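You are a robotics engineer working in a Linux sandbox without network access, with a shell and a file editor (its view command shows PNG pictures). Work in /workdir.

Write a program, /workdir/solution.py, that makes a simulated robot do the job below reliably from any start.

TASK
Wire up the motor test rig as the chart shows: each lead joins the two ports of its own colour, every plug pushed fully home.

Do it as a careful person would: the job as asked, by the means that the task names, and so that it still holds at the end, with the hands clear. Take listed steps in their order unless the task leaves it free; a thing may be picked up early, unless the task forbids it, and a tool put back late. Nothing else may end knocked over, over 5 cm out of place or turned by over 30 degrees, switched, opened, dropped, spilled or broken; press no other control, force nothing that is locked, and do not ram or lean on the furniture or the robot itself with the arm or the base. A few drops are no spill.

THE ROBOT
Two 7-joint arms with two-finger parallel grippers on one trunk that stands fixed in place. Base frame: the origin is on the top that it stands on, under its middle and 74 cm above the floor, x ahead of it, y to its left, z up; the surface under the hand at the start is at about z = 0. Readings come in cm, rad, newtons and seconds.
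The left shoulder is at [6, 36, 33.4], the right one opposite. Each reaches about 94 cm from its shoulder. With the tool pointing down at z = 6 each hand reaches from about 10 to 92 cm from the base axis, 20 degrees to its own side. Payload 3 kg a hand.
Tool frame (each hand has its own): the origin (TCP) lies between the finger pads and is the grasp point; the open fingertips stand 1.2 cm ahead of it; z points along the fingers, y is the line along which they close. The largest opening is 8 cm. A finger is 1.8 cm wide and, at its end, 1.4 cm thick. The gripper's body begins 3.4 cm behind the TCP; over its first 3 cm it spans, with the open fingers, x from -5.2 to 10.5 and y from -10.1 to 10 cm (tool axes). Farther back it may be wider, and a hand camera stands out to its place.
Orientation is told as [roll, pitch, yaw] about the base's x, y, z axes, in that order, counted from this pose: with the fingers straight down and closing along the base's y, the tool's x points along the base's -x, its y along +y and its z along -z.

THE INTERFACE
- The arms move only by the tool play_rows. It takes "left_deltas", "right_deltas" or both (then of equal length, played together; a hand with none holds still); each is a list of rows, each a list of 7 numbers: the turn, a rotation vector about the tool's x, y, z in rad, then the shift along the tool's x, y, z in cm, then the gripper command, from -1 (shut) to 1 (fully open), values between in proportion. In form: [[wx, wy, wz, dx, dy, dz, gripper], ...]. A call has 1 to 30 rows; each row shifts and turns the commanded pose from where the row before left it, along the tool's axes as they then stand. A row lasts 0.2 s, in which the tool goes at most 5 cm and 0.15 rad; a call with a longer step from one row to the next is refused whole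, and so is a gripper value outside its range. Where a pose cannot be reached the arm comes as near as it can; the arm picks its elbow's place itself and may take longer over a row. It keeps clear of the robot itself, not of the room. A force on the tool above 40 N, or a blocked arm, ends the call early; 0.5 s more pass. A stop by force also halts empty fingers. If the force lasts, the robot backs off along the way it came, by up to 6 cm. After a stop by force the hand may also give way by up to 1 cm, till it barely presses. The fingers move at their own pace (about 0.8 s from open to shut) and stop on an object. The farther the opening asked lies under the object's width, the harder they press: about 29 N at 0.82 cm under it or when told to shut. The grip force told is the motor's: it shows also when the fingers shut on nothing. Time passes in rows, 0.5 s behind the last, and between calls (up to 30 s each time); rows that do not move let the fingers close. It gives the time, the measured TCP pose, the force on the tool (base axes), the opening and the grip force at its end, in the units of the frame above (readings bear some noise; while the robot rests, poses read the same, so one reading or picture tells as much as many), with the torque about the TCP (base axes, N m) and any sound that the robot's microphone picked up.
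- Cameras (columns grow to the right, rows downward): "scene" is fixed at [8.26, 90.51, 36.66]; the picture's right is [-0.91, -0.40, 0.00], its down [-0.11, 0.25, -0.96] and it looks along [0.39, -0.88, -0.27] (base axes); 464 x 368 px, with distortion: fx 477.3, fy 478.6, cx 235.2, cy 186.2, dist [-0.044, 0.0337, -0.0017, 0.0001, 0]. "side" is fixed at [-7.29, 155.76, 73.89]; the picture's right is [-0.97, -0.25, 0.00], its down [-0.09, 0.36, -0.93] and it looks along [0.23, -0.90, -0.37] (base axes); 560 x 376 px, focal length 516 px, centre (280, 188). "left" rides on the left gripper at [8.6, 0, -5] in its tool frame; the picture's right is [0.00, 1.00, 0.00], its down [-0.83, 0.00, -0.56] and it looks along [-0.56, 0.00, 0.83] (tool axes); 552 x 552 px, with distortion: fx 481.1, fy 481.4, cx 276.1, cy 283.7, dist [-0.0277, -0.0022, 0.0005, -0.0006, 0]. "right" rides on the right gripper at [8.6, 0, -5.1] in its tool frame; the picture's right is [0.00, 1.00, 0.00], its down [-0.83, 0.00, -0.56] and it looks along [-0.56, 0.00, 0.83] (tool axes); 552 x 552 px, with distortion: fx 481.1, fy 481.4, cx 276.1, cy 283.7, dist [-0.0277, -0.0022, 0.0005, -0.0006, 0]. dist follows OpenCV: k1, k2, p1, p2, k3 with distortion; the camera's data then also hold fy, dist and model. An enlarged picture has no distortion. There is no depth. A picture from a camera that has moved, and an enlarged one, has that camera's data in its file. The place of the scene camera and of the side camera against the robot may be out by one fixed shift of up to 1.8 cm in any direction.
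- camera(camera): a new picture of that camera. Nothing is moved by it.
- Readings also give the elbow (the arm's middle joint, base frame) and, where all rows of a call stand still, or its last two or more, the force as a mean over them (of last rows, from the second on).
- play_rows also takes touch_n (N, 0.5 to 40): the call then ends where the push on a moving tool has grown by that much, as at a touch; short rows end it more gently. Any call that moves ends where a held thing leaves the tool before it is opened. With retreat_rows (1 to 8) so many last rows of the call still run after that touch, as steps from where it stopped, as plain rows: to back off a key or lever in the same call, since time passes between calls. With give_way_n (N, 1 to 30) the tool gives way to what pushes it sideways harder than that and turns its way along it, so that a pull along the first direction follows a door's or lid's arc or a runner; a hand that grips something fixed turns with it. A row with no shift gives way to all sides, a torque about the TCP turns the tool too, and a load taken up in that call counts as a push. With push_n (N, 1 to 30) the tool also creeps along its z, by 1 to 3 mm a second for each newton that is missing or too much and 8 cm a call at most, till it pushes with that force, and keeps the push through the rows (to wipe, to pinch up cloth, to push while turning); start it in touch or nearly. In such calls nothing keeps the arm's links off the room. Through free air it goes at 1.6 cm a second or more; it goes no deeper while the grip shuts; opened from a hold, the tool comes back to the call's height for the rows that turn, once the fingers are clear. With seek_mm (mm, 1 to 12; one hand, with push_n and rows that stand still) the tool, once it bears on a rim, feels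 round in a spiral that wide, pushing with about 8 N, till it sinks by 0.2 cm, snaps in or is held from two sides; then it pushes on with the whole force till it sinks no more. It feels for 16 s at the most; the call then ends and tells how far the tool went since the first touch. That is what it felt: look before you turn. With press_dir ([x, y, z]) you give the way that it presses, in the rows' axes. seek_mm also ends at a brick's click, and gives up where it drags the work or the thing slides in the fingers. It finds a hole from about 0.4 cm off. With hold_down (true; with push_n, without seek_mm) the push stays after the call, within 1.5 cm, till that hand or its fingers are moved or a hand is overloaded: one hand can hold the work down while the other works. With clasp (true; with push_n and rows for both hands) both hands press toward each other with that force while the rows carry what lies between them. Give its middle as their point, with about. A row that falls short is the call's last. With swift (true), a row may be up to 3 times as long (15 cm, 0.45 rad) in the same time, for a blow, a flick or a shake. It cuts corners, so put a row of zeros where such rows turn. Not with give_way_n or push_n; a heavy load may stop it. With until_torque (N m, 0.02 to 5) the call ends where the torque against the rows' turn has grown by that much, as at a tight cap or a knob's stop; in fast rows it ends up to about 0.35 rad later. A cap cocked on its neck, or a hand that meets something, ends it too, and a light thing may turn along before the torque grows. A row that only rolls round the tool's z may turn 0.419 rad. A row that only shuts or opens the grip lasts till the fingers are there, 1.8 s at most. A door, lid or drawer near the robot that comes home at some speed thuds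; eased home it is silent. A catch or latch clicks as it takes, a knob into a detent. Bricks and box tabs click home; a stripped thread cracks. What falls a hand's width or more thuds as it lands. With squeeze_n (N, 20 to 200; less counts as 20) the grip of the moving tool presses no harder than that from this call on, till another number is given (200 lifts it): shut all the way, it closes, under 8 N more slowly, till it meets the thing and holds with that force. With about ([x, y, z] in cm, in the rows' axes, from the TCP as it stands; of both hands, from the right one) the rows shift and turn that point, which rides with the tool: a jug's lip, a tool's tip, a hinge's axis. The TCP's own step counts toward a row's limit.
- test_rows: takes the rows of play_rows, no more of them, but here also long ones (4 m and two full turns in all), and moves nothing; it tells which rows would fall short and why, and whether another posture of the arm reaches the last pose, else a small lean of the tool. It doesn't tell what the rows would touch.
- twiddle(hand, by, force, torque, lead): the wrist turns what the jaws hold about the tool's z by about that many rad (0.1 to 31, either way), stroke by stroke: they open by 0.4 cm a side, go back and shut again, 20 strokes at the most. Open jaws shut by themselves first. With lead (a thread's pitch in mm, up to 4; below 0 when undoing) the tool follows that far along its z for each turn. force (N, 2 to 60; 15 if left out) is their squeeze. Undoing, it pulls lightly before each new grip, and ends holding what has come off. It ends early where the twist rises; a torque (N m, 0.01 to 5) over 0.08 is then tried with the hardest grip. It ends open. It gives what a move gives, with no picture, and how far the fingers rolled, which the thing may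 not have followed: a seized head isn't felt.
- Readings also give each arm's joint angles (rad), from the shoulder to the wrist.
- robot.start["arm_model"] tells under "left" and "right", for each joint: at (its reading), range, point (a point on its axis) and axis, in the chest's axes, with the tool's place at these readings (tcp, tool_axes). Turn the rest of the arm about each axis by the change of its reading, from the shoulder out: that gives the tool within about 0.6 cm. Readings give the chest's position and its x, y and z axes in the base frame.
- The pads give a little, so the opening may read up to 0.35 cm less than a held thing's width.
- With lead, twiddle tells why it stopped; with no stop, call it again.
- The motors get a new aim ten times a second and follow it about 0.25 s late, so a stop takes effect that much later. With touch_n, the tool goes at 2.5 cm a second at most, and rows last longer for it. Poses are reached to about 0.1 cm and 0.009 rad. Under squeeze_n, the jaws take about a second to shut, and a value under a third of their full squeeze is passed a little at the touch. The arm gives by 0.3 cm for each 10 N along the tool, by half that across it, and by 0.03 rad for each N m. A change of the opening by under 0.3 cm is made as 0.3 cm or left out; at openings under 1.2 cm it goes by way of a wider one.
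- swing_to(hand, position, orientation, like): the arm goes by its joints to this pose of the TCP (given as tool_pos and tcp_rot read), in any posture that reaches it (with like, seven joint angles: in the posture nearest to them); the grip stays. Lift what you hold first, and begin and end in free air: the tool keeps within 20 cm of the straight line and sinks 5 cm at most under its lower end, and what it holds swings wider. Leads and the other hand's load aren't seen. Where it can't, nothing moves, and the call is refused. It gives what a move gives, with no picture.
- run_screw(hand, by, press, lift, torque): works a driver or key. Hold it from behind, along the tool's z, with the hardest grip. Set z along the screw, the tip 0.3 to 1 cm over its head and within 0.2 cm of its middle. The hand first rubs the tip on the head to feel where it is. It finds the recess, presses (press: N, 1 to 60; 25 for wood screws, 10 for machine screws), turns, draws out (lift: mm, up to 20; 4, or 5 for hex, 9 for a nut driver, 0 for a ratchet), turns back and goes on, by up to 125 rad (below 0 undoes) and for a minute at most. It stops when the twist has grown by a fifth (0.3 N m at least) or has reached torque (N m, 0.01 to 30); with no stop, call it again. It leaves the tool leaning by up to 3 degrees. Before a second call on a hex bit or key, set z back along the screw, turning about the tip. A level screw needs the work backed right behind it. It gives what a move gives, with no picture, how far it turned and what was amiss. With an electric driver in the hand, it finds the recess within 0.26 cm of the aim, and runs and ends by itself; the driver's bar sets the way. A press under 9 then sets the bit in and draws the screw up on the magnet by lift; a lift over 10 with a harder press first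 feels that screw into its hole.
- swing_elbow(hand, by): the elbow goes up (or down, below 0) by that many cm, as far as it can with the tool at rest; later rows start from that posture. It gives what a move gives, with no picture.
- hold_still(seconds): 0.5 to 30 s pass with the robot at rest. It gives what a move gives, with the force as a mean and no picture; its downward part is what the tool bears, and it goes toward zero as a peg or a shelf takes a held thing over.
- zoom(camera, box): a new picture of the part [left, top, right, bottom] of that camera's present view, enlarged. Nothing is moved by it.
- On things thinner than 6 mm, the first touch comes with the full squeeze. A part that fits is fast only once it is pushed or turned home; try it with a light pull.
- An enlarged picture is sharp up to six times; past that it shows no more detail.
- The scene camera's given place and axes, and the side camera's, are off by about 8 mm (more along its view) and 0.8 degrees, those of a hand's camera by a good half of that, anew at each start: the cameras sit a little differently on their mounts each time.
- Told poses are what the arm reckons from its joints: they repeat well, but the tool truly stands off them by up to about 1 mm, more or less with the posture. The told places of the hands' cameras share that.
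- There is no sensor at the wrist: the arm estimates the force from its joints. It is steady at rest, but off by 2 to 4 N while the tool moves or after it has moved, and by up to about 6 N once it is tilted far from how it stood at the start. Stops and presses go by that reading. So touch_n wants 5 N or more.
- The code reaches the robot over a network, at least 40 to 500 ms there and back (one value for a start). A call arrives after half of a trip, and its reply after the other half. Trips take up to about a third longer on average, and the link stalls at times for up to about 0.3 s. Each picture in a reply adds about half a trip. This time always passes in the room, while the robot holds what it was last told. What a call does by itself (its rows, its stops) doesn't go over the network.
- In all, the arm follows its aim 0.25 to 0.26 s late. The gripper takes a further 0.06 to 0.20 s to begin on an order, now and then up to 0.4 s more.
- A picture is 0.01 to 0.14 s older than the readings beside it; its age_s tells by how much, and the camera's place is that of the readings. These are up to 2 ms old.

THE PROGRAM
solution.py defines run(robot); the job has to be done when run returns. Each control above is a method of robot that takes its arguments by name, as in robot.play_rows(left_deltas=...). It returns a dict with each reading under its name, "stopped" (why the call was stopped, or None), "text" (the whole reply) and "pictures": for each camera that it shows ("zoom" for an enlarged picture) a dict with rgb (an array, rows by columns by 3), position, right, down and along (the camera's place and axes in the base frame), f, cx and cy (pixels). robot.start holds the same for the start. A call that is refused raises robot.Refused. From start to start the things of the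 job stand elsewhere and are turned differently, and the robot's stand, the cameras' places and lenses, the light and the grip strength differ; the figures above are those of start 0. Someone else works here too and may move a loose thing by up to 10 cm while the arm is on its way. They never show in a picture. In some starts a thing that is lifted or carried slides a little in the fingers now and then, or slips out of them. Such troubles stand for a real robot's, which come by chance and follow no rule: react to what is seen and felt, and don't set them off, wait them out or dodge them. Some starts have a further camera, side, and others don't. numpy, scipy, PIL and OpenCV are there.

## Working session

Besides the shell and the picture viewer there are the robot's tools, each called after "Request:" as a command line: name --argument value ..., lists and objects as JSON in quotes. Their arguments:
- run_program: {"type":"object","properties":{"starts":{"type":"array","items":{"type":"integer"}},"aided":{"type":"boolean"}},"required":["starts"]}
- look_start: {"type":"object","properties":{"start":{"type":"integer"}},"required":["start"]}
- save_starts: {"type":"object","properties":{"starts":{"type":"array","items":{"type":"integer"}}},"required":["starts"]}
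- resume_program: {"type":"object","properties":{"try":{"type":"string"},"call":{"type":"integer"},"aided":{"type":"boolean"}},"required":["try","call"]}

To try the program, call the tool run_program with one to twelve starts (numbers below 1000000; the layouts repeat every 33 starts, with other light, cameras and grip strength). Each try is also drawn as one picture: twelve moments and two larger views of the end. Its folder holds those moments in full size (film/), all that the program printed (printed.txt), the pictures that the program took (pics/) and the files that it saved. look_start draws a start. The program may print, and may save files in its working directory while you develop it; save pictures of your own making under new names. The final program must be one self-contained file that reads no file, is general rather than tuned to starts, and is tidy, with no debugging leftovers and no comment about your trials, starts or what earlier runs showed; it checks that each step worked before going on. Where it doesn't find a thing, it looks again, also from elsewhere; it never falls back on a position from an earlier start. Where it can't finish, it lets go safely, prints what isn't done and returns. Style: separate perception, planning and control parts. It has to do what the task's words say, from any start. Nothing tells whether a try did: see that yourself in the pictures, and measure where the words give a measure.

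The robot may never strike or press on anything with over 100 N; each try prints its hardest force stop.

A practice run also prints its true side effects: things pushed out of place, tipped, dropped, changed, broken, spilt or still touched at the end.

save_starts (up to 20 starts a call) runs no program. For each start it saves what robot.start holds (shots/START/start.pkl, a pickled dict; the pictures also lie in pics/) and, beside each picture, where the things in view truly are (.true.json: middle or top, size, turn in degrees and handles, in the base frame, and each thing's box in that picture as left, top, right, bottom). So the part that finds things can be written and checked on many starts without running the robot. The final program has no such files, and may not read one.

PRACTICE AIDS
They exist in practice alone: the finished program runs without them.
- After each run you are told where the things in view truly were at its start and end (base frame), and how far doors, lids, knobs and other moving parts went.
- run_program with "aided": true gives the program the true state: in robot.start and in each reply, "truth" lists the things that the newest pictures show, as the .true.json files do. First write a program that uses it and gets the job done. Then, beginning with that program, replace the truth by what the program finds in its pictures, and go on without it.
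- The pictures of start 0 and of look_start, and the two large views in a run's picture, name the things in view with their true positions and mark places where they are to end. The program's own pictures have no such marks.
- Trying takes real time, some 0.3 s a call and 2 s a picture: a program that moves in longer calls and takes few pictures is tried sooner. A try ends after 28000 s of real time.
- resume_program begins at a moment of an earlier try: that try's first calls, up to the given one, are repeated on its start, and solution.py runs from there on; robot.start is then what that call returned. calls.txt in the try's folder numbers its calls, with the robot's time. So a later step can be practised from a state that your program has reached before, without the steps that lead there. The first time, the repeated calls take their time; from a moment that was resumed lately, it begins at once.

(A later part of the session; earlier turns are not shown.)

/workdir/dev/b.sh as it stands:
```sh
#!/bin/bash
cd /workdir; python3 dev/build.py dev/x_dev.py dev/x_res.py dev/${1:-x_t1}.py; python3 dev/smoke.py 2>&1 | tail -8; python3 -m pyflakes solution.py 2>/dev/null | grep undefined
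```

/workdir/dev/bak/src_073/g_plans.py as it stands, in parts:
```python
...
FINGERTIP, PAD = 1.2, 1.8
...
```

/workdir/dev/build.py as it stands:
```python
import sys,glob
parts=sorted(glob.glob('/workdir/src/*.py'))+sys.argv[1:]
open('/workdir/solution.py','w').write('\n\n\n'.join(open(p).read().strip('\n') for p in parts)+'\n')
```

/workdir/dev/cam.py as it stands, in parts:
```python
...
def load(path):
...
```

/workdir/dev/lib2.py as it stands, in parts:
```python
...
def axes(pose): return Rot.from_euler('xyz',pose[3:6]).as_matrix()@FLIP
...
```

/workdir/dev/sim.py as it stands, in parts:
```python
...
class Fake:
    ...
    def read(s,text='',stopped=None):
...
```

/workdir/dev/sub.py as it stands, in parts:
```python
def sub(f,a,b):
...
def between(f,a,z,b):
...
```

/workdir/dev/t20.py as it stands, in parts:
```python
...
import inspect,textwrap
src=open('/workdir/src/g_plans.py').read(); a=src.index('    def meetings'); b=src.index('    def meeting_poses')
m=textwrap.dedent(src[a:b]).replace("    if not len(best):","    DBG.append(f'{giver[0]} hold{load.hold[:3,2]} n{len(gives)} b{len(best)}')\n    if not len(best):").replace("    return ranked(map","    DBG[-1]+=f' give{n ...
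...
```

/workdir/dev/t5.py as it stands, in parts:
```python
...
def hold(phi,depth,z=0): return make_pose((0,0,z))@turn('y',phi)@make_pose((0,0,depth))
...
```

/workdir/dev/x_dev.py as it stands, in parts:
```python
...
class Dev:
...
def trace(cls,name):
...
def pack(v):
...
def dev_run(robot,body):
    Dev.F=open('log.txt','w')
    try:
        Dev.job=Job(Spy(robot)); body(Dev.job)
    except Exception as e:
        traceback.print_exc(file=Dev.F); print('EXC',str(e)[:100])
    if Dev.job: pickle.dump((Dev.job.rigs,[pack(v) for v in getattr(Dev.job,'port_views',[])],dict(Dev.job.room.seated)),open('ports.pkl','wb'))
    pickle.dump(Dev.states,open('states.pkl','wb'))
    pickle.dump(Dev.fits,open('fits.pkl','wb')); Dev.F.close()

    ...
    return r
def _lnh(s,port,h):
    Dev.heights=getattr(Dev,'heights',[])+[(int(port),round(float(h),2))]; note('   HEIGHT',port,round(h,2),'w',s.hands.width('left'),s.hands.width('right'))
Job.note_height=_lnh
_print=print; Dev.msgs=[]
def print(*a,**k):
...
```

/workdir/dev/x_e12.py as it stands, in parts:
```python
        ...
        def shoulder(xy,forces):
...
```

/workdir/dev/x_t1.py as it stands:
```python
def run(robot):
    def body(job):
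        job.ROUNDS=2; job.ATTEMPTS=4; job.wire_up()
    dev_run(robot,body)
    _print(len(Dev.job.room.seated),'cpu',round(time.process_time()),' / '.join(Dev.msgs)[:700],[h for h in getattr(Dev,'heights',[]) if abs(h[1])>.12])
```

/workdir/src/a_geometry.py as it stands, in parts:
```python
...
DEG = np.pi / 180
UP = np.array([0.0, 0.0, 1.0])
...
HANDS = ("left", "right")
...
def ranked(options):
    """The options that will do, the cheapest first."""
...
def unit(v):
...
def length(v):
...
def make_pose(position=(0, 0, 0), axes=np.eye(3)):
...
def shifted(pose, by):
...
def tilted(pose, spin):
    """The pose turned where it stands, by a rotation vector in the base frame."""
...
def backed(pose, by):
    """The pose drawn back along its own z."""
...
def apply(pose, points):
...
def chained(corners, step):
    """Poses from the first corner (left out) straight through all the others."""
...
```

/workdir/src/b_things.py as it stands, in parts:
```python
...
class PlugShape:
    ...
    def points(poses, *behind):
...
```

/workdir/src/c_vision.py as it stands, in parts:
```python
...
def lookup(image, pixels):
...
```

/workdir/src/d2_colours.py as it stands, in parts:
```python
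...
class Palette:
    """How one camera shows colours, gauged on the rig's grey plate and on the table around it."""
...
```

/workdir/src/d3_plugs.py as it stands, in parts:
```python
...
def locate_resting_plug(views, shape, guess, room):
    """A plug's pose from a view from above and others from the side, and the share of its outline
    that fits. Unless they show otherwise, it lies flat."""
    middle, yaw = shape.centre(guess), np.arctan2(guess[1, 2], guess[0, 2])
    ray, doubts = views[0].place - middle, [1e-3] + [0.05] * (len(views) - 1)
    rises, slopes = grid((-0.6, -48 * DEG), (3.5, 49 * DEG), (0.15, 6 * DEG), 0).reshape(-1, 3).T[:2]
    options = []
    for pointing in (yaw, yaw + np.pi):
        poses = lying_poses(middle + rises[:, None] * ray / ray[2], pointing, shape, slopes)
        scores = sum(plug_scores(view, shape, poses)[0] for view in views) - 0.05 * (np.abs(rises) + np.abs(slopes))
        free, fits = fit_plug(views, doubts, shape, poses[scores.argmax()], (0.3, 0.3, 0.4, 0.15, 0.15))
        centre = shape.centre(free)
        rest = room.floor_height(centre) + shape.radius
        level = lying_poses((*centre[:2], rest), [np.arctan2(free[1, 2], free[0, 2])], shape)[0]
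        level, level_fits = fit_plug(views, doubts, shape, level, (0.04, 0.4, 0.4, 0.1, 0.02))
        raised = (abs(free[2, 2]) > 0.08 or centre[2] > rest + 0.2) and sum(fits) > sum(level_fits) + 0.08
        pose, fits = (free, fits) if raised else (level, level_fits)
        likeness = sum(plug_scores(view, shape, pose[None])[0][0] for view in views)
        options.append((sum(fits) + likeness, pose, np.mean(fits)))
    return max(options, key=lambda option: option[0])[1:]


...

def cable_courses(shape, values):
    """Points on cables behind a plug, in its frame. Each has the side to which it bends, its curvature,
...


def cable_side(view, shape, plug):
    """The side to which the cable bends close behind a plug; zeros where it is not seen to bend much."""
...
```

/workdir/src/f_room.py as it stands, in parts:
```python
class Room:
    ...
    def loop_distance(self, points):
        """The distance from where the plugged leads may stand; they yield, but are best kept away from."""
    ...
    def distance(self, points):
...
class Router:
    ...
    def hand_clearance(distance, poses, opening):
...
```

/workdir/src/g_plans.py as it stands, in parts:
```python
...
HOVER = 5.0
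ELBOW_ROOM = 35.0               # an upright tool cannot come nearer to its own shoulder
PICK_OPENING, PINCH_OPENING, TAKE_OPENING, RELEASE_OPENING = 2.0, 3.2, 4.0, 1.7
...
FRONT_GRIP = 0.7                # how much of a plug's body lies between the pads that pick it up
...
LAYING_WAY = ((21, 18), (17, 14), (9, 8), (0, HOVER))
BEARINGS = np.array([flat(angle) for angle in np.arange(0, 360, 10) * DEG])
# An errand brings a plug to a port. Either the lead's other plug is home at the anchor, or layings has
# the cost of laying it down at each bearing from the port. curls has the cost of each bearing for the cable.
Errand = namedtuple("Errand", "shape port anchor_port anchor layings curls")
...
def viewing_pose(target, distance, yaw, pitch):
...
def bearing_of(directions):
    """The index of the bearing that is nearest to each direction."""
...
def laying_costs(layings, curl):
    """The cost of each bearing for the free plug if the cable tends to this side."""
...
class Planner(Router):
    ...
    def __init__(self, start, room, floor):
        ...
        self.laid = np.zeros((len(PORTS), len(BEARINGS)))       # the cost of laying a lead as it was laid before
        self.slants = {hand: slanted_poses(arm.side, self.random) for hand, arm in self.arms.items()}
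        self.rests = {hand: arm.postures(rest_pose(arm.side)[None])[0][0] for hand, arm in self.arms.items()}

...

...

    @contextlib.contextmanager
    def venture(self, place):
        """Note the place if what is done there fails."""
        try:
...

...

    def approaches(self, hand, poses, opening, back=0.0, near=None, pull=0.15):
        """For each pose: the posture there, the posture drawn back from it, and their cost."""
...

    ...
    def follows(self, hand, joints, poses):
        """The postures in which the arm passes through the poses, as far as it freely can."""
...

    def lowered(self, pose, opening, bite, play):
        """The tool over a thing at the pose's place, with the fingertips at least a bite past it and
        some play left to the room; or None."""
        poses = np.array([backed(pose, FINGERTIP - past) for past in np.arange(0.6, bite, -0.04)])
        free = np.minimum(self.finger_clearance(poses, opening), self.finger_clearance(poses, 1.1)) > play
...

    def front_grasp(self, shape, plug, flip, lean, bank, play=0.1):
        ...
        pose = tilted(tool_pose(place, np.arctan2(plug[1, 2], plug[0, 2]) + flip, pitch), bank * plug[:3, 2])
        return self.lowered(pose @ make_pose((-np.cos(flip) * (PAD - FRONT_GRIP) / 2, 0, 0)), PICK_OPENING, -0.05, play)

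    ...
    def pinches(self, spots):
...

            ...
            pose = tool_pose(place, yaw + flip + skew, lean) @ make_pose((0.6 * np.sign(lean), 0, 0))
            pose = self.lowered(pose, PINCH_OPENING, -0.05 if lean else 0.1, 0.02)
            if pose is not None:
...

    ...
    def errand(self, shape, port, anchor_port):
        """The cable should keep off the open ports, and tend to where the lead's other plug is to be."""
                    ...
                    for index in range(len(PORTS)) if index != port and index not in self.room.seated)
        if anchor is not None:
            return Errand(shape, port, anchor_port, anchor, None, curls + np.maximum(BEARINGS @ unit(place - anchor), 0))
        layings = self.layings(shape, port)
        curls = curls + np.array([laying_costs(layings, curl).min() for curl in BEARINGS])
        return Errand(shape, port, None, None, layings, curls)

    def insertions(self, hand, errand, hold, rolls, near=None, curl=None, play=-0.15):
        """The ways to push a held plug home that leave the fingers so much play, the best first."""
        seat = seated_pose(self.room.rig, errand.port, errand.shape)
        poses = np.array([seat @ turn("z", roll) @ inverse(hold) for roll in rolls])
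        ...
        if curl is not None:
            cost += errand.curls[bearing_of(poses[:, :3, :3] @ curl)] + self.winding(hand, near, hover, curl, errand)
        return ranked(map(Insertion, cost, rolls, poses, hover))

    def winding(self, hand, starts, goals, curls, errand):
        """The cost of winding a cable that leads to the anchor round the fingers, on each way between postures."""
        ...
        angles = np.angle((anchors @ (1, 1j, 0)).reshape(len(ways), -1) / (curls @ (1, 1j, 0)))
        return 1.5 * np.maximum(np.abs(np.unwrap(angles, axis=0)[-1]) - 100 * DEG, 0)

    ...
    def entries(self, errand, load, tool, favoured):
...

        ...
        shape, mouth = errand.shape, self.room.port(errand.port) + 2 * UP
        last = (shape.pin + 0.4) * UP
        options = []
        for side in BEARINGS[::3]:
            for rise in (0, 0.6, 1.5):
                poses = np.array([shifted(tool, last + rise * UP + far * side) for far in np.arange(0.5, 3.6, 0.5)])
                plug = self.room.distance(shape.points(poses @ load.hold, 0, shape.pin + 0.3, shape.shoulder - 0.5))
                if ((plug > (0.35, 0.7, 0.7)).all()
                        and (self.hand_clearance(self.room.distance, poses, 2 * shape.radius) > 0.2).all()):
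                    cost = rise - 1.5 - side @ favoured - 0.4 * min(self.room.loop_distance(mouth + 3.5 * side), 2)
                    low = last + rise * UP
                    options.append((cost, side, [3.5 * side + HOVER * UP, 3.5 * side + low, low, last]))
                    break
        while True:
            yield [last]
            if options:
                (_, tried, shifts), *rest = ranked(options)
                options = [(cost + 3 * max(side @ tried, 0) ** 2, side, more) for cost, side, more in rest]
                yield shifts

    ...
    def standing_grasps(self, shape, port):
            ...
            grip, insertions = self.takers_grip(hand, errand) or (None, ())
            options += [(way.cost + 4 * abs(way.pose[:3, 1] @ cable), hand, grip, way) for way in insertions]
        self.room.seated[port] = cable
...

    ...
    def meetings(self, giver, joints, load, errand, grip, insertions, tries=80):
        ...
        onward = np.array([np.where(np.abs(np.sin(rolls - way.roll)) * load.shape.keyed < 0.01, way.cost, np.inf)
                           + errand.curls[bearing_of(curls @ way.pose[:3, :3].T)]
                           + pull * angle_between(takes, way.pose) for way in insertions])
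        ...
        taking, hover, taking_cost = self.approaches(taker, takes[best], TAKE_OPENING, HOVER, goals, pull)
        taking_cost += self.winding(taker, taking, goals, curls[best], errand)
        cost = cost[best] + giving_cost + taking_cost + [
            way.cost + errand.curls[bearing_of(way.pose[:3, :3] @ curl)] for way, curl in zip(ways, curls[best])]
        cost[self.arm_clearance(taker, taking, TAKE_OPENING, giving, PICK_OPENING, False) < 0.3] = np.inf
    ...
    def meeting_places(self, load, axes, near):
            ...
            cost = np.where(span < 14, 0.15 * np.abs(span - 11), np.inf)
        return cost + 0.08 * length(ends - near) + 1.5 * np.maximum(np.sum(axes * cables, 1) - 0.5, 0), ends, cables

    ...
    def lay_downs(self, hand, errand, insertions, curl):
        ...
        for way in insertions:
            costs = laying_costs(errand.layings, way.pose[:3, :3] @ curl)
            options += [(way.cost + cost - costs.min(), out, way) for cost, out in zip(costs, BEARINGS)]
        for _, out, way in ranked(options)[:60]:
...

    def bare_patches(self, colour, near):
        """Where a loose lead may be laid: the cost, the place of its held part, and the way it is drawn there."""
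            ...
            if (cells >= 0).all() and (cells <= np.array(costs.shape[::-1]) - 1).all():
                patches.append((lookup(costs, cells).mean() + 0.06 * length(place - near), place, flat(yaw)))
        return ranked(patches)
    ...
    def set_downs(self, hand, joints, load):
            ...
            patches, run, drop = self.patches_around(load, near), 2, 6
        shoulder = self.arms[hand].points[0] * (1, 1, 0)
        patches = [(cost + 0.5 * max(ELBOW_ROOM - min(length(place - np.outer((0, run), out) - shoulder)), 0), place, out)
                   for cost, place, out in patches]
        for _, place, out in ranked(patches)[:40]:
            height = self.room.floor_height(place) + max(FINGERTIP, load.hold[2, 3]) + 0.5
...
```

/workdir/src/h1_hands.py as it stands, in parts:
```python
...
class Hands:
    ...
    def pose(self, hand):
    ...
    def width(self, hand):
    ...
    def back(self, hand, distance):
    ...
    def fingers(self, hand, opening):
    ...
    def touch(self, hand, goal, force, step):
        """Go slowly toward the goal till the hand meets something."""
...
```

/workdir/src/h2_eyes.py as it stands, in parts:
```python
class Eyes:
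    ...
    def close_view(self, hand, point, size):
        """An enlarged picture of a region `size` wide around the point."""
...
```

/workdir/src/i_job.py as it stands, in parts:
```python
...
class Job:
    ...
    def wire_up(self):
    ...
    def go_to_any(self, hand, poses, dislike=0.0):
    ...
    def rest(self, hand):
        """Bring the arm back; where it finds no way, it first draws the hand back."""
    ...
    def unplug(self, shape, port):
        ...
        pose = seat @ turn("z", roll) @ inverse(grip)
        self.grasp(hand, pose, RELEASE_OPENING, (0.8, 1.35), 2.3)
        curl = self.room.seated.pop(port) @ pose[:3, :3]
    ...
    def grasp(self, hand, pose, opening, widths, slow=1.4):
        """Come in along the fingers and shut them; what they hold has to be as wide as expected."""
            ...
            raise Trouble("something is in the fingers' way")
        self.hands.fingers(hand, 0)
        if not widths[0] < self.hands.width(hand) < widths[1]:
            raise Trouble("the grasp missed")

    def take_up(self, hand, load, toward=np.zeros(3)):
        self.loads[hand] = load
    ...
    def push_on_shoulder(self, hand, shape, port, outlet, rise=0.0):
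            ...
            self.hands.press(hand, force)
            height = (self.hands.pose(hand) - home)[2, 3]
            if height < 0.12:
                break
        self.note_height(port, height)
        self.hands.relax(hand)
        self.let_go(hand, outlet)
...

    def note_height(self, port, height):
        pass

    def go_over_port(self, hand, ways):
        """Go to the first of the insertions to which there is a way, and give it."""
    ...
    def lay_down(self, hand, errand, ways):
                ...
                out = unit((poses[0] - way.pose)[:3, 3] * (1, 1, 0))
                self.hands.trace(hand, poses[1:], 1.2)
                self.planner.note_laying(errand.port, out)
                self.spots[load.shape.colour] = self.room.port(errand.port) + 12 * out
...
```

```bash
cd /workdir && cat dev/sub.py && cat > /tmp/e.py <<'EOF'
exec(open('/workdir/dev/sub.py').read())
s=open('/workdir/src/d3_plugs.py').read(); open('/workdir/dev/bak/cable_side.py','w').write(s[s.index('def cable_courses'):]); open('/workdir/src/d3_plugs.py','w').write(s[:s.index('def cable_courses')].rstrip()+'\n')
G='g_plans.py'; J='i_job.py'
# B
between(G,"            options += [(way.cost + cost - costs.min(), out, way)","    def bare_patches",'''            options += [(way.cost + cost - costs.min(), bearing, way) for bearing, cost in enumerate(costs)]
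        for _, bearing, way in ranked(options):
            out, tries[bearing] = BEARINGS[bearing], tries[bearing] + 1
            for lean in np.array((0, 20, 40)) * DEG if tries[bearing] < 6 else ():
                poses = [shifted(tilted(way.pose, np.cross(out, UP) * lean * far / 21), far * out + z * UP)
                         for far, z in LAYING_WAY]
                backward = chained(poses[::-1], 4)
                postures = self.follows(hand, way.hover, backward)
                if len(postures) == len(backward):
                    yield postures[-1], poses, way
                    break

''')
sub(G,'''        options = []
        for way in insertions:
            costs = laying''','''        options, tries = [], np.zeros(len(BEARINGS))
        for way in insertions:
            costs = laying''')
# C
sub(G,'''        return 1.5 * np.maximum(np.abs(np.unwrap(angles, axis=0)[-1]) - 100 * DEG, 0)''','''        excess = np.maximum(np.abs(np.unwrap(angles, axis=0)[-1]) - 100 * DEG, 0)
        return 1.5 * excess + 2 * np.maximum(excess - 1, 0) ** 2''')
sub(G,'''        taking_cost += self.winding(taker, taking, goals, curls[best], errand)
''','''        taking_cost += self.winding(taker, taking, goals, curls[best], errand)
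        giving_cost += self.winding(giver, joints, giving, -load.hold[:3, 2], errand)
''')
# H
sub(G,'''        return cost + 0.08 * length(ends - near) + 1.5 * np.maximum(np.sum(axes * cables, 1) - 0.5, 0), ends, cables''','''        doubling = np.maximum(np.sum(axes * cables, 1) - 0.45, 0) + np.maximum(-axes[:, 2] - 0.55, 0)
        return cost + 0.08 * length(ends - near) + 5 * doubling, ends, cables''')
# D
between(G,"        last = (shape.pin + 0.4) * UP","        while True:",'''        last = (shape.pin + 0.4) * UP

        def free(shifts):
            poses = np.array([shifted(tool, by) for by in shifts])
            plug = self.room.distance(shape.points(poses @ load.hold, 0, shape.pin + 0.3, shape.shoulder - 0.5))
            return ((plug > (0.1, 0.7, 0.7)).all()
                    and (self.hand_clearance(self.room.distance, poses, 2 * shape.radius) > 0.2).all())

        options = []
        for side in BEARINGS[::3]:
            for rise, past in itertools.product((0, 0.3, 0.8, 1.7), (1.2, 0.6, 0)):
                low = (shape.pin + 0.14 + rise) * UP
                if free(low + np.arange(-past, 3.1, 0.3)[:, None] * side):
                    cost = 1.5 * rise - past - side @ favoured - 0.4 * min(self.room.loop_distance(mouth + 3 * side), 2)
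                    options.append((cost, side, [3 * side + HOVER * UP, 3 * side + low, low - past * side, low, last]))
                    break
''')
# G
sub(G,'''    def lowered(self, pose, opening, bite, play):
        """The tool over a thing at the pose's place, with the fingertips at least a bite past it and
        some play left to the room; or None."""
        poses = np.array([backed(pose, FINGERTIP - past) for past in np.arange(0.6, bite, -0.04)])''','''    def lowered(self, pose, opening, bites, play):
        """The tool over a thing at the pose's place, with some play left to the room and the fingertips
        past that place by the greater of the bites, or at least by the lesser; or None."""
        poses = np.array([backed(pose, FINGERTIP - past) for past in np.arange(*bites, -0.04)])''')
sub(G,'''        return self.lowered(pose @ make_pose((-np.cos(flip) * (PAD - FRONT_GRIP) / 2, 0, 0)), PICK_OPENING, -0.05, play)''','''        pose = pose @ make_pose((-np.cos(flip) * (PAD - FRONT_GRIP) / 2, 0, 0))
        return self.lowered(pose, PICK_OPENING, (0.6, -0.05), play)''')
sub(G,"PINCH_OPENING, -0.05 if lean else 0.1, 0.02)","PINCH_OPENING, (1.6, -0.05 if lean else 0.1), 0.02)")
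sub(J,'''        self.hands.fingers(hand, 0)
        if not widths[0]''','''        self.hands.fingers(hand, 0)
        if self.hands.reading["stopped"]:
            self.hands.back(hand, 0.08)
            self.hands.fingers(hand, 0)
        if not widths[0]''')
# F
sub(G,'''            options += [(way.cost + 4 * abs(way.pose[:3, 1] @ cable), hand, grip, way) for way in insertions]''','''            options += [(way.cost + 4 * abs(way.pose[:3, 1] @ cable) + self.gripped[port, bearing_of(way.pose[:3, 1])],
                         hand, grip, way) for way in insertions]''')
sub(G,'''        self.slants =''','''        self.gripped = 0 * self.laid                            # and that of taking a plug as it was tried before
        self.slants =''')
sub(G,'''    @contextlib.contextmanager
    def venture''','''    def note_grip(self, port, across):
        self.gripped[port] += 5 * (BEARINGS @ across) ** 4

    @contextlib.contextmanager
    def venture''')
sub(J,'''        self.grasp(hand, pose, RELEASE_OPENING, (0.8, 1.35), 2.3)''','''        self.planner.note_grip(port, pose[:3, 1])
        self.grasp(hand, pose, RELEASE_OPENING, (0.8, 1.35), 2.3)''')
# I
sub(J,'''                    self.hands.trace(hand, poses[1:], 1.2)
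                    break''','''                    self.hands.trace(hand, poses[1:-1], 1.2)
                    self.hands.touch(hand, poses[-1], 8, 0.4)
                    break''')
sub(G,"patches.append((lookup(costs, cells).mean() + 0.06","patches.append((2 * lookup(costs, cells).mean() + 0.06")
sub(J,'''        self.note_height(port, height)
''','')
sub(J,'''    def note_height(self, port, height):
        pass

''','')
sub(J,'''            height = (self.hands.pose(hand) - home)[2, 3]
            if height < 0.12:''','''            if (self.hands.pose(hand) - home)[2, 3] < 0.12:''')
EOF
python3 /tmp/e.py; sed -n '/def pinch_up/,/def unplug/p' src/i_job.py; cat dev/sims.sh; grep -n "def ranked" -A5 src/a_geometry.py
```

```text
def sub(f,a,b):
    f='/workdir/src/'+f; s=open(f).read(); assert s.count(a)==1,(f,a[:60],s.count(a)); open(f,'w').write(s.replace(a,b))
def between(f,a,z,b):
    f='/workdir/src/'+f; s=open(f).read(); assert s.count(a)==1,(f,a,s.count(a)); i=s.index(a); j=s.index(z,i+len(a)); open(f,'w').write(s[:i]+b+s[j:])
    def pinch_up(self, errand, pick, plug):
        """Take a lead by any part of it, or close to the plug if that is given."""
        with self.planner.venture(pick.pose[:3, 3]):
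            self.hover(pick)
            self.grasp(pick.hand, pick.pose, PINCH_OPENING, (0.15, 1.6))
        hold = make_pose((0, 0, 0.9)) @ turn("y", 90 * DEG) if plug is None else centred(inverse(pick.pose) @ plug)
        self.take_up(pick.hand, Load(errand.shape, hold, errand.anchor))

    def unplug(self, shape, port):
#!/bin/bash
cd /workdir; export OMP_NUM_THREADS=1 OPENBLAS_NUM_THREADS=1
printf '%s\n' "$@" | xargs -P2 -n1 python3 dev/sim.py 2>&1 | sed -e 's/there is no way to the/NW/g; s/arm found no way back/NB/g; s/   set down/ sd/g; s/hand did not get there/NT/g; s/the //g' | cut -c1-420 | sort -n
36:def ranked(options):
37-    """The options that will do, the cheapest first."""
38-    return sorted((option for option in options if np.isfinite(option[0])), key=lambda option: option[0])
39-
40-
41-def unit(v):
```

```bash
cd /workdir && python3 - <<'EOF'
p='dev/x_dev.py'; s=open(p).read()
i=s.index('def _lnh'); j=s.index('_print=print'); s=s[:i]+s[j:]
s+='''
Dev.snaps={}; Dev.zooms=[]
_cn=Job.connect
def _lcn(s,errand):
    Dev.snaps[Dev.n]=pickle.dumps(dict(rigs=s.rigs,ports=s.ports,spots=s.spots,room=vars(s.room),mounts=s.eyes.mounts,palettes={h:vars(p) for h,p in s.eyes.palettes.items()},mishaps=s.planner.mishaps,laid=s.planner.laid)); return _cn(s,errand)
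Job.connect=_lcn
def restore(job,blob):
    S=pickle.loads(blob); job.rigs,job.ports,job.spots=S['rigs'],S['ports'],S['spots']; vars(job.room).update(S['room']); job.eyes.mounts=S['mounts']; job.planner.mishaps=S['mishaps']; job.planner.laid=S['laid']
    for h,d in S['palettes'].items(): P=job.eyes.palettes[h]=Palette.__new__(Palette); vars(P).update(d)
    for h in HANDS: job.hands.opening[h]=min(8,job.hands.width(h))
'''
s=s.replace("    pickle.dump(Dev.states,","    pickle.dump(Dev.snaps,open('snaps.pkl','wb')); pickle.dump(Dev.zooms,open('zooms.pkl','wb'))\n    pickle.dump(Dev.states,")
open(p,'w').write(s)
open('dev/x_t1.py','w').write('''def zooms(job):
    job.room.rig=job.rigs['left']; middle=apply(job.room.rig,(-3.5,4,3))
    for yaw in np.array((0,-50,-100))*DEG:
        if job.go_to_any("left",[viewing_pose(middle,far,yaw,0) for far in (29,35)],(0,1)):
            for port in job.room.seated: Dev.zooms.append((port,pack(job.eyes.close_view('left',job.room.port(port)+1.5*UP,6))))
    job.rest('left')
def run(robot):
    def body(job):
        job.ROUNDS=2; job.ATTEMPTS=4; job.wire_up(); zooms(job)
    dev_run(robot,body)
    _print(len(Dev.job.room.seated),'cpu',round(time.process_time()),' / '.join(Dev.msgs)[:700])
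''')
EOF
dev/b.sh && (timeout 550 dev/sims.sh 6 15)
```

```text
smoke ok: first call play_rows
```

```bash
cd /workdir && nproc; pkill -f dev/sim.py; wc -l dev/sim.py; sed -n 1,200p dev/sim.py | cut -c1-220 | tail -32
```

```text
2
74 dev/sim.py
            if s.room.distance(shape.points(p,0.3,2,4)).min()>0.1: break
        s.true[shape.colour]=[(1,p)]; s.spots[shape.colour]=m
    def lay_down(s,hand,e,ways):
        w=Job.lay_down(s,hand,e,ways)
        if w is not None:
            d=s.spots[e.shape.colour]-s.room.port(e.port); ang=np.arctan2(d[1],d[0]); s.log.append((e.shape.colour,round(ang/DEG)%360)); s.scatter(e.shape,e.port,ang)
        return w
    def set_down(s,hand):
        load=s.loads.get(hand); Job.set_down(s,hand)
        if load:
            c=load.shape.colour; m=s.spots[c]*(1,1,0); print('  set down',c,m[:2].round())
            if load.anchor is None:
                a=s.rng.uniform(0,6.3); s.true[c]=[(1,lying_poses(m+d*flat(a+1.57)+.55*UP,[a],load.shape)[0]) for d in(-2,2)]
            else:
                d=m-load.anchor; s.scatter(load.shape,[p for p in s.ports[c] if p in s.room.seated][0],np.arctan2(d[1],d[0]))
SL=1 if lying_poses(np.zeros(3),[0.],PlugShape('red'),.3)[0][2,2]<0 else -1
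fit_plug=lambda v,d,sh,g,*a:(g,[1])
track_plug=lambda v,d,sh,h,s:(h,1)
locate_resting_plug=lambda v,sh,g,room:(g,1)
resting_roll=lambda *a:0.
track_blade=lambda V,sh,h:(h,1)
locate_discs=lambda v,p,r:p
def simulate(k,seed=0):
    t=time.process_time(); j=SimJob(k,seed); o=io.StringIO(); j.ROUNDS=1
    with contextlib.redirect_stdout(o):
        try: j.wire_up()
        except Exception: traceback.print_exc(file=o)
    return j,o.getvalue().splitlines(),time.process_time()-t
if __name__=='__main__' and sys.argv[0].endswith('sim.py'):
    for a in sys.argv[1:]:
        k,_,seed=a.partition(':'); j,L,t=simulate(int(k),int(seed or 0))
        print(a,len(j.room.seated),f'{t:.0f}s',' '.join(f'{c[:2]}{b}' for c,b in j.log),'|',' / '.join(l.replace(' lead','').replace('no plug can be taken where it lies','NG').replace('the hands cannot meet','MEET') for 
```

```bash
cd /workdir && export OMP_NUM_THREADS=1 OPENBLAS_NUM_THREADS=1; time (timeout 280 python3 dev/sim.py 6 2>&1 | tail -5 | cut -c1-700)
```

```text
6 0 1s  | Traceback (most recent call last): /   File "/workdir/dev/sim.py", line 68, in simulate /     try: j.wire_up() /          ~~~~~~~~~^^ /   File "/workdir/src/i_job.py", line 30, in wire_up /     self.wire(colour) /     ~~~~~~~~~^^^^^^^^ /   File "/workdir/src/i_job.py", line 42, in wire /     worked = self.attempt(f"{colour}", self.connect, self.errand(colour)) /   File "/workdir/src/i_job.py", line 50, in attempt /     step(*arguments) /     ~~~~^^^^^^^^^^^^ /   File "/workdir/src/i_job.py", line 63, in connect /     giver = self.pick_up(errand) /   File "/workdir/src/i_job.py", line 272, in pick_up /     pick, plug, roll, curl = self.choose_pick(errand) /                          
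real	0m0.939s
user	0m0.875s
sys	0m0.064s
```

```bash
cd /workdir && sed -n 1,43p dev/sim.py | cut -c1-230; sed -i 's/traceback.print_exc(file=o)/traceback.print_exc(limit=-2,file=o)/' dev/sim.py;  python3 dev/sim.py 6 2>&1 | tail -5 | cut -c1-700
```

```text
exec(open('/workdir/dev/env.py').read())
import io,contextlib,traceback,collections
class Fake:
    class Refused(Exception): pass
    def __init__(s,k):
        s.start=start(k); s.arms={h:Arm(s.start,h) for h in HANDS}; s.q={h:np.array(s.start[h+'_joint angles']) for h in HANDS}; s.w={h:8. for h in HANDS}; s.n=0
    def read(s,text='',stopped=None):
        r=dict(text=text,stopped=stopped); s.n+=1
        for h in HANDS:
            P=s.arms[h].poses(s.q[h][None])[0]
            r.update({h+'_tool_pos':P[:3,3],h+'_tcp_rot':Rotation.from_matrix(P[:3,:3]@TOOL_DOWN).as_euler('xyz'),h+'_joint angles':s.q[h].copy(),h+'_grip_width':s.w[h],h+'_ft_force':[0,0,0]})
        return r
    def swing_to(s,hand,like,**k): s.q[hand]=np.array(like); return s.read()
    def play_rows(s,**k):
        h='left' if 'left_deltas' in k else 'right'; A=s.arms[h]; P=A.poses(s.q[h][None])[0]
        for r in k[h+'_deltas']:
            P=P@make_pose(r[3:6],Rotation.from_rotvec(r[:3]).as_matrix()); s.q[h]=np.clip(A.follow(s.q[h][None],P)[0][0],A.low,A.high); s.w[h]=max((r[6]+1)*4,1.05)
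        if k.get('seek_mm')==4: s.q[h]=A.follow(s.q[h][None],shifted(P,-1.78*UP))[0][0]
        return s.read('heard: snap' if 'push_n' in k else '')
class SimJob(Job):
    def __init__(s,k,seed=0):
        s.k=k; s.rng=np.random.default_rng(seed*100+k); Job.__init__(s,Fake(k)); s.eyes.close_view=s.eyes.grip_view=lambda *a:None
        C=pickle.load(open(f'/workdir/dev/cache/{k}.pkl','rb')); s.room.rig=C['rig']; s.room.chart=C['chart']; s.rigs={h:C['rig'] for h in HANDS}
        s.floor.seen=C['seen']; s.floor.shares=C['shares']; s.true=C['sighted']
        for c in('black','white'): s.floor.shares[c]*=s.room.rig_distance(s.floor.points)>0.6
        outward=np.argsort(-length(PORT_PLACES-(0,3,0))); s.ports={c:[p for p in outward if PORTS[p][0]==c] for c in COLOURS}
        s.spots={c:PlugShape(c).centre(s.true[c][0][1]) for c in COLOURS}; s.log=[]; s.room.pairs=list(s.ports.values())
    def study_rig(s):
        for h in HANDS: s.hands.robot.q[h]=s.planner.rests[h]
        s.hands.reading=s.hands.robot.read()
    def survey(s): pass
    def check_ports(s): s.hands.pops=0
    def look_for(s,e):
        spot=s.spots[e.shape.colour]; hand='left' if spot[1]>0 else 'right'; s.rest(other(hand)); s.hands.fingers(hand,8)
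        if not s.look_at(hand,spot*(1,1,0),34): print('no look',spot)
        return hand,s.true[e.shape.colour]
    def measure_hold(s,*a): return 0
    def scatter(s,shape,port,ang):
        foot=s.room.port(port)*(1,1,0)
        for _ in range(50):
            a=ang+s.rng.uniform(-35,35)*DEG; r=np.clip(s.rng.normal(11.5,2),6,16); m=foot+r*flat(a); sl=s.rng.uniform(0,33)*DEG*(s.rng.random()<.5)
            m[2]=s.room.floor_height(m)+.55+2.2*np.sin(sl); p=lying_poses(m,[a+s.rng.normal(0,.5)],shape,sl*SL)[0]@turn('z',s.rng.uniform(0,np.pi)*shape.keyed)
            if s.room.distance(shape.points(p,0.3,2,4)).min()>0.1: break
6 0 1s  | Traceback (most recent call last): /   File "/workdir/src/i_job.py", line 261, in choose_pick /     for plug, views in self.loose_plugs(errand): /                        ~~~~~~~~~~~~~~~~^^^^^^^^ /   File "/workdir/src/i_job.py", line 245, in loose_plugs /     for hand, found in self.look_for(errand): /         ^^^^^^^^^^^ / ValueError: too many values to unpack (expected 2)
```

```bash
cd /workdir && sed -i 's/        return hand,s.true\[e.shape.colour\]/        yield hand,s.true[e.shape.colour]/' dev/sim.py && time dev/sims.sh 6 15 3 12
```

```text
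3 12 39s bl190 ye250 or250 wh160 re210 bl190 | 
6 12 85s bl190 ye190 or190 wh280 wh280 re30 bl30 | sd yellow [21. -3.] / yellow: NG / sd yellow [20. -8.] / yellow: NG / sd orange [ 29. -25.] / orange: NG / sd orange [ 25. -13.] / orange: NG / sd orange [ 22. -12.] / orange: NG / sd white [32. 24.] / white: NG / white: there is no way to lay down / sd white [34. 25.] / sd white [ 17. -11.] / white: NG / sd white [ 17. -11.] / white: NG / sd red [32. 23.] / red: NG 
12 12 37s bl210 ye230 or200 wh170 re210 bl70 | 
15 12 44s bl190 ye250 or270 wh210 re70 bl70 | sd red [ 35. -24.] / red: NG
real	2m3.559s
user	3m26.028s
sys	0m1.100s
```

```bash
cd /workdir && cat > /tmp/e.py <<'EOF'
exec(open('/workdir/dev/sub.py').read())
G='g_plans.py'; J='i_job.py'
between(G,"        if anchor is not None:\n            return Errand(shape, port, anchor_port","    def insertions",'''        if anchor is not None:
            curls = curls + np.maximum(BEARINGS @ unit(place - anchor), 0)
            return Errand(shape, port, anchor_port, anchor, None, dict.fromkeys(HANDS, curls))
        costs, starts = self.layings(shape, port), place + LAYING_WAY[0][0] * BEARINGS
        layings = {hand: costs + 1.5 * self.crampedness(hand, starts, 5) for hand in HANDS}
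        curls = {hand: curls + [laying_costs(layings[hand], curl).min() for curl in BEARINGS] for hand in HANDS}
        return Errand(shape, port, None, None, layings, curls)

''')
sub(G,"            cost += errand.curls[bearing_of(poses[:, :3, :3] @ curl)] + self.winding(hand, near, hover, curl, errand)",
"""            cost += errand.curls[hand][bearing_of(poses[:, :3, :3] @ curl)]
            cost += self.winding(hand, near, hover, curl, errand)""")
sub(G,"+ errand.curls[bearing_of(curls @","+ errand.curls[taker][bearing_of(curls @")
sub(G,"way.cost + errand.curls[bearing_of(way.pose[:3, :3] @ curl)] for way, curl in zip(ways, curls[best])]","way.cost + errand.curls[taker][bearing_of(way.pose[:3, :3] @ curl)] for way, curl in zip(ways, curls[best])]")
sub(G,"laying_costs(errand.layings, way.pose","laying_costs(errand.layings[hand], way.pose")
sub(G,"# the cost of laying it down at each bearing from the port. curls has the cost of each bearing for the cable.","# each hand's cost of laying it down at each bearing from the port. curls has that of each bearing for the cable.")
sub(G,'''    def approaches(self''','''    def crampedness(self, hand, places, allowance=0):
        """By how much the places lie too near the hand's shoulder."""
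        return np.maximum(ELBOW_ROOM - allowance - length((places - self.arms[hand].points[0])[..., :2]), 0)

    def approaches(self''')
between(G,"        shoulder = self.arms[hand].points[0] * (1, 1, 0)\n","        for _, place, out in ranked(patches)[:40]",'''        patches = [(cost + 0.5 * self.crampedness(hand, place - np.outer((0, run), out)).max(), place, out)
                   for cost, place, out in patches]
''')
EOF
python3 /tmp/e.py; time dev/sims.sh 6 6:1 20 5
```

```text
5 12 35s bl240 ye270 or170 wh210 re200 bl200 | 
6 12 65s bl180 ye150 or250 wh280 re30 bl30 | sd yellow [20. -8.] / yellow: NG / sd orange [ 29. -25.] / orange: NG / sd white [32. 24.] / white: NG
6:1 10 65s bl180 ye150 or250 re30 bl40 | sd yellow [20. -2.] / yellow: NG / sd orange [ 29. -25.] / orange: NG / sd white [32. 24.] / white: NG / white: there is no way to lay down / sd white [34. 25.] / white: NG / white: NG / white: NG / white: NG
20 12 34s bl270 ye180 or180 wh230 re190 bl50 | 
real	1m41.897s
user	3m18.761s
sys	0m1.293s
```

```bash
cd /workdir && dev/b.sh && cp -r src dev/bak/src_075
```

```text
smoke ok: first call play_rows
```

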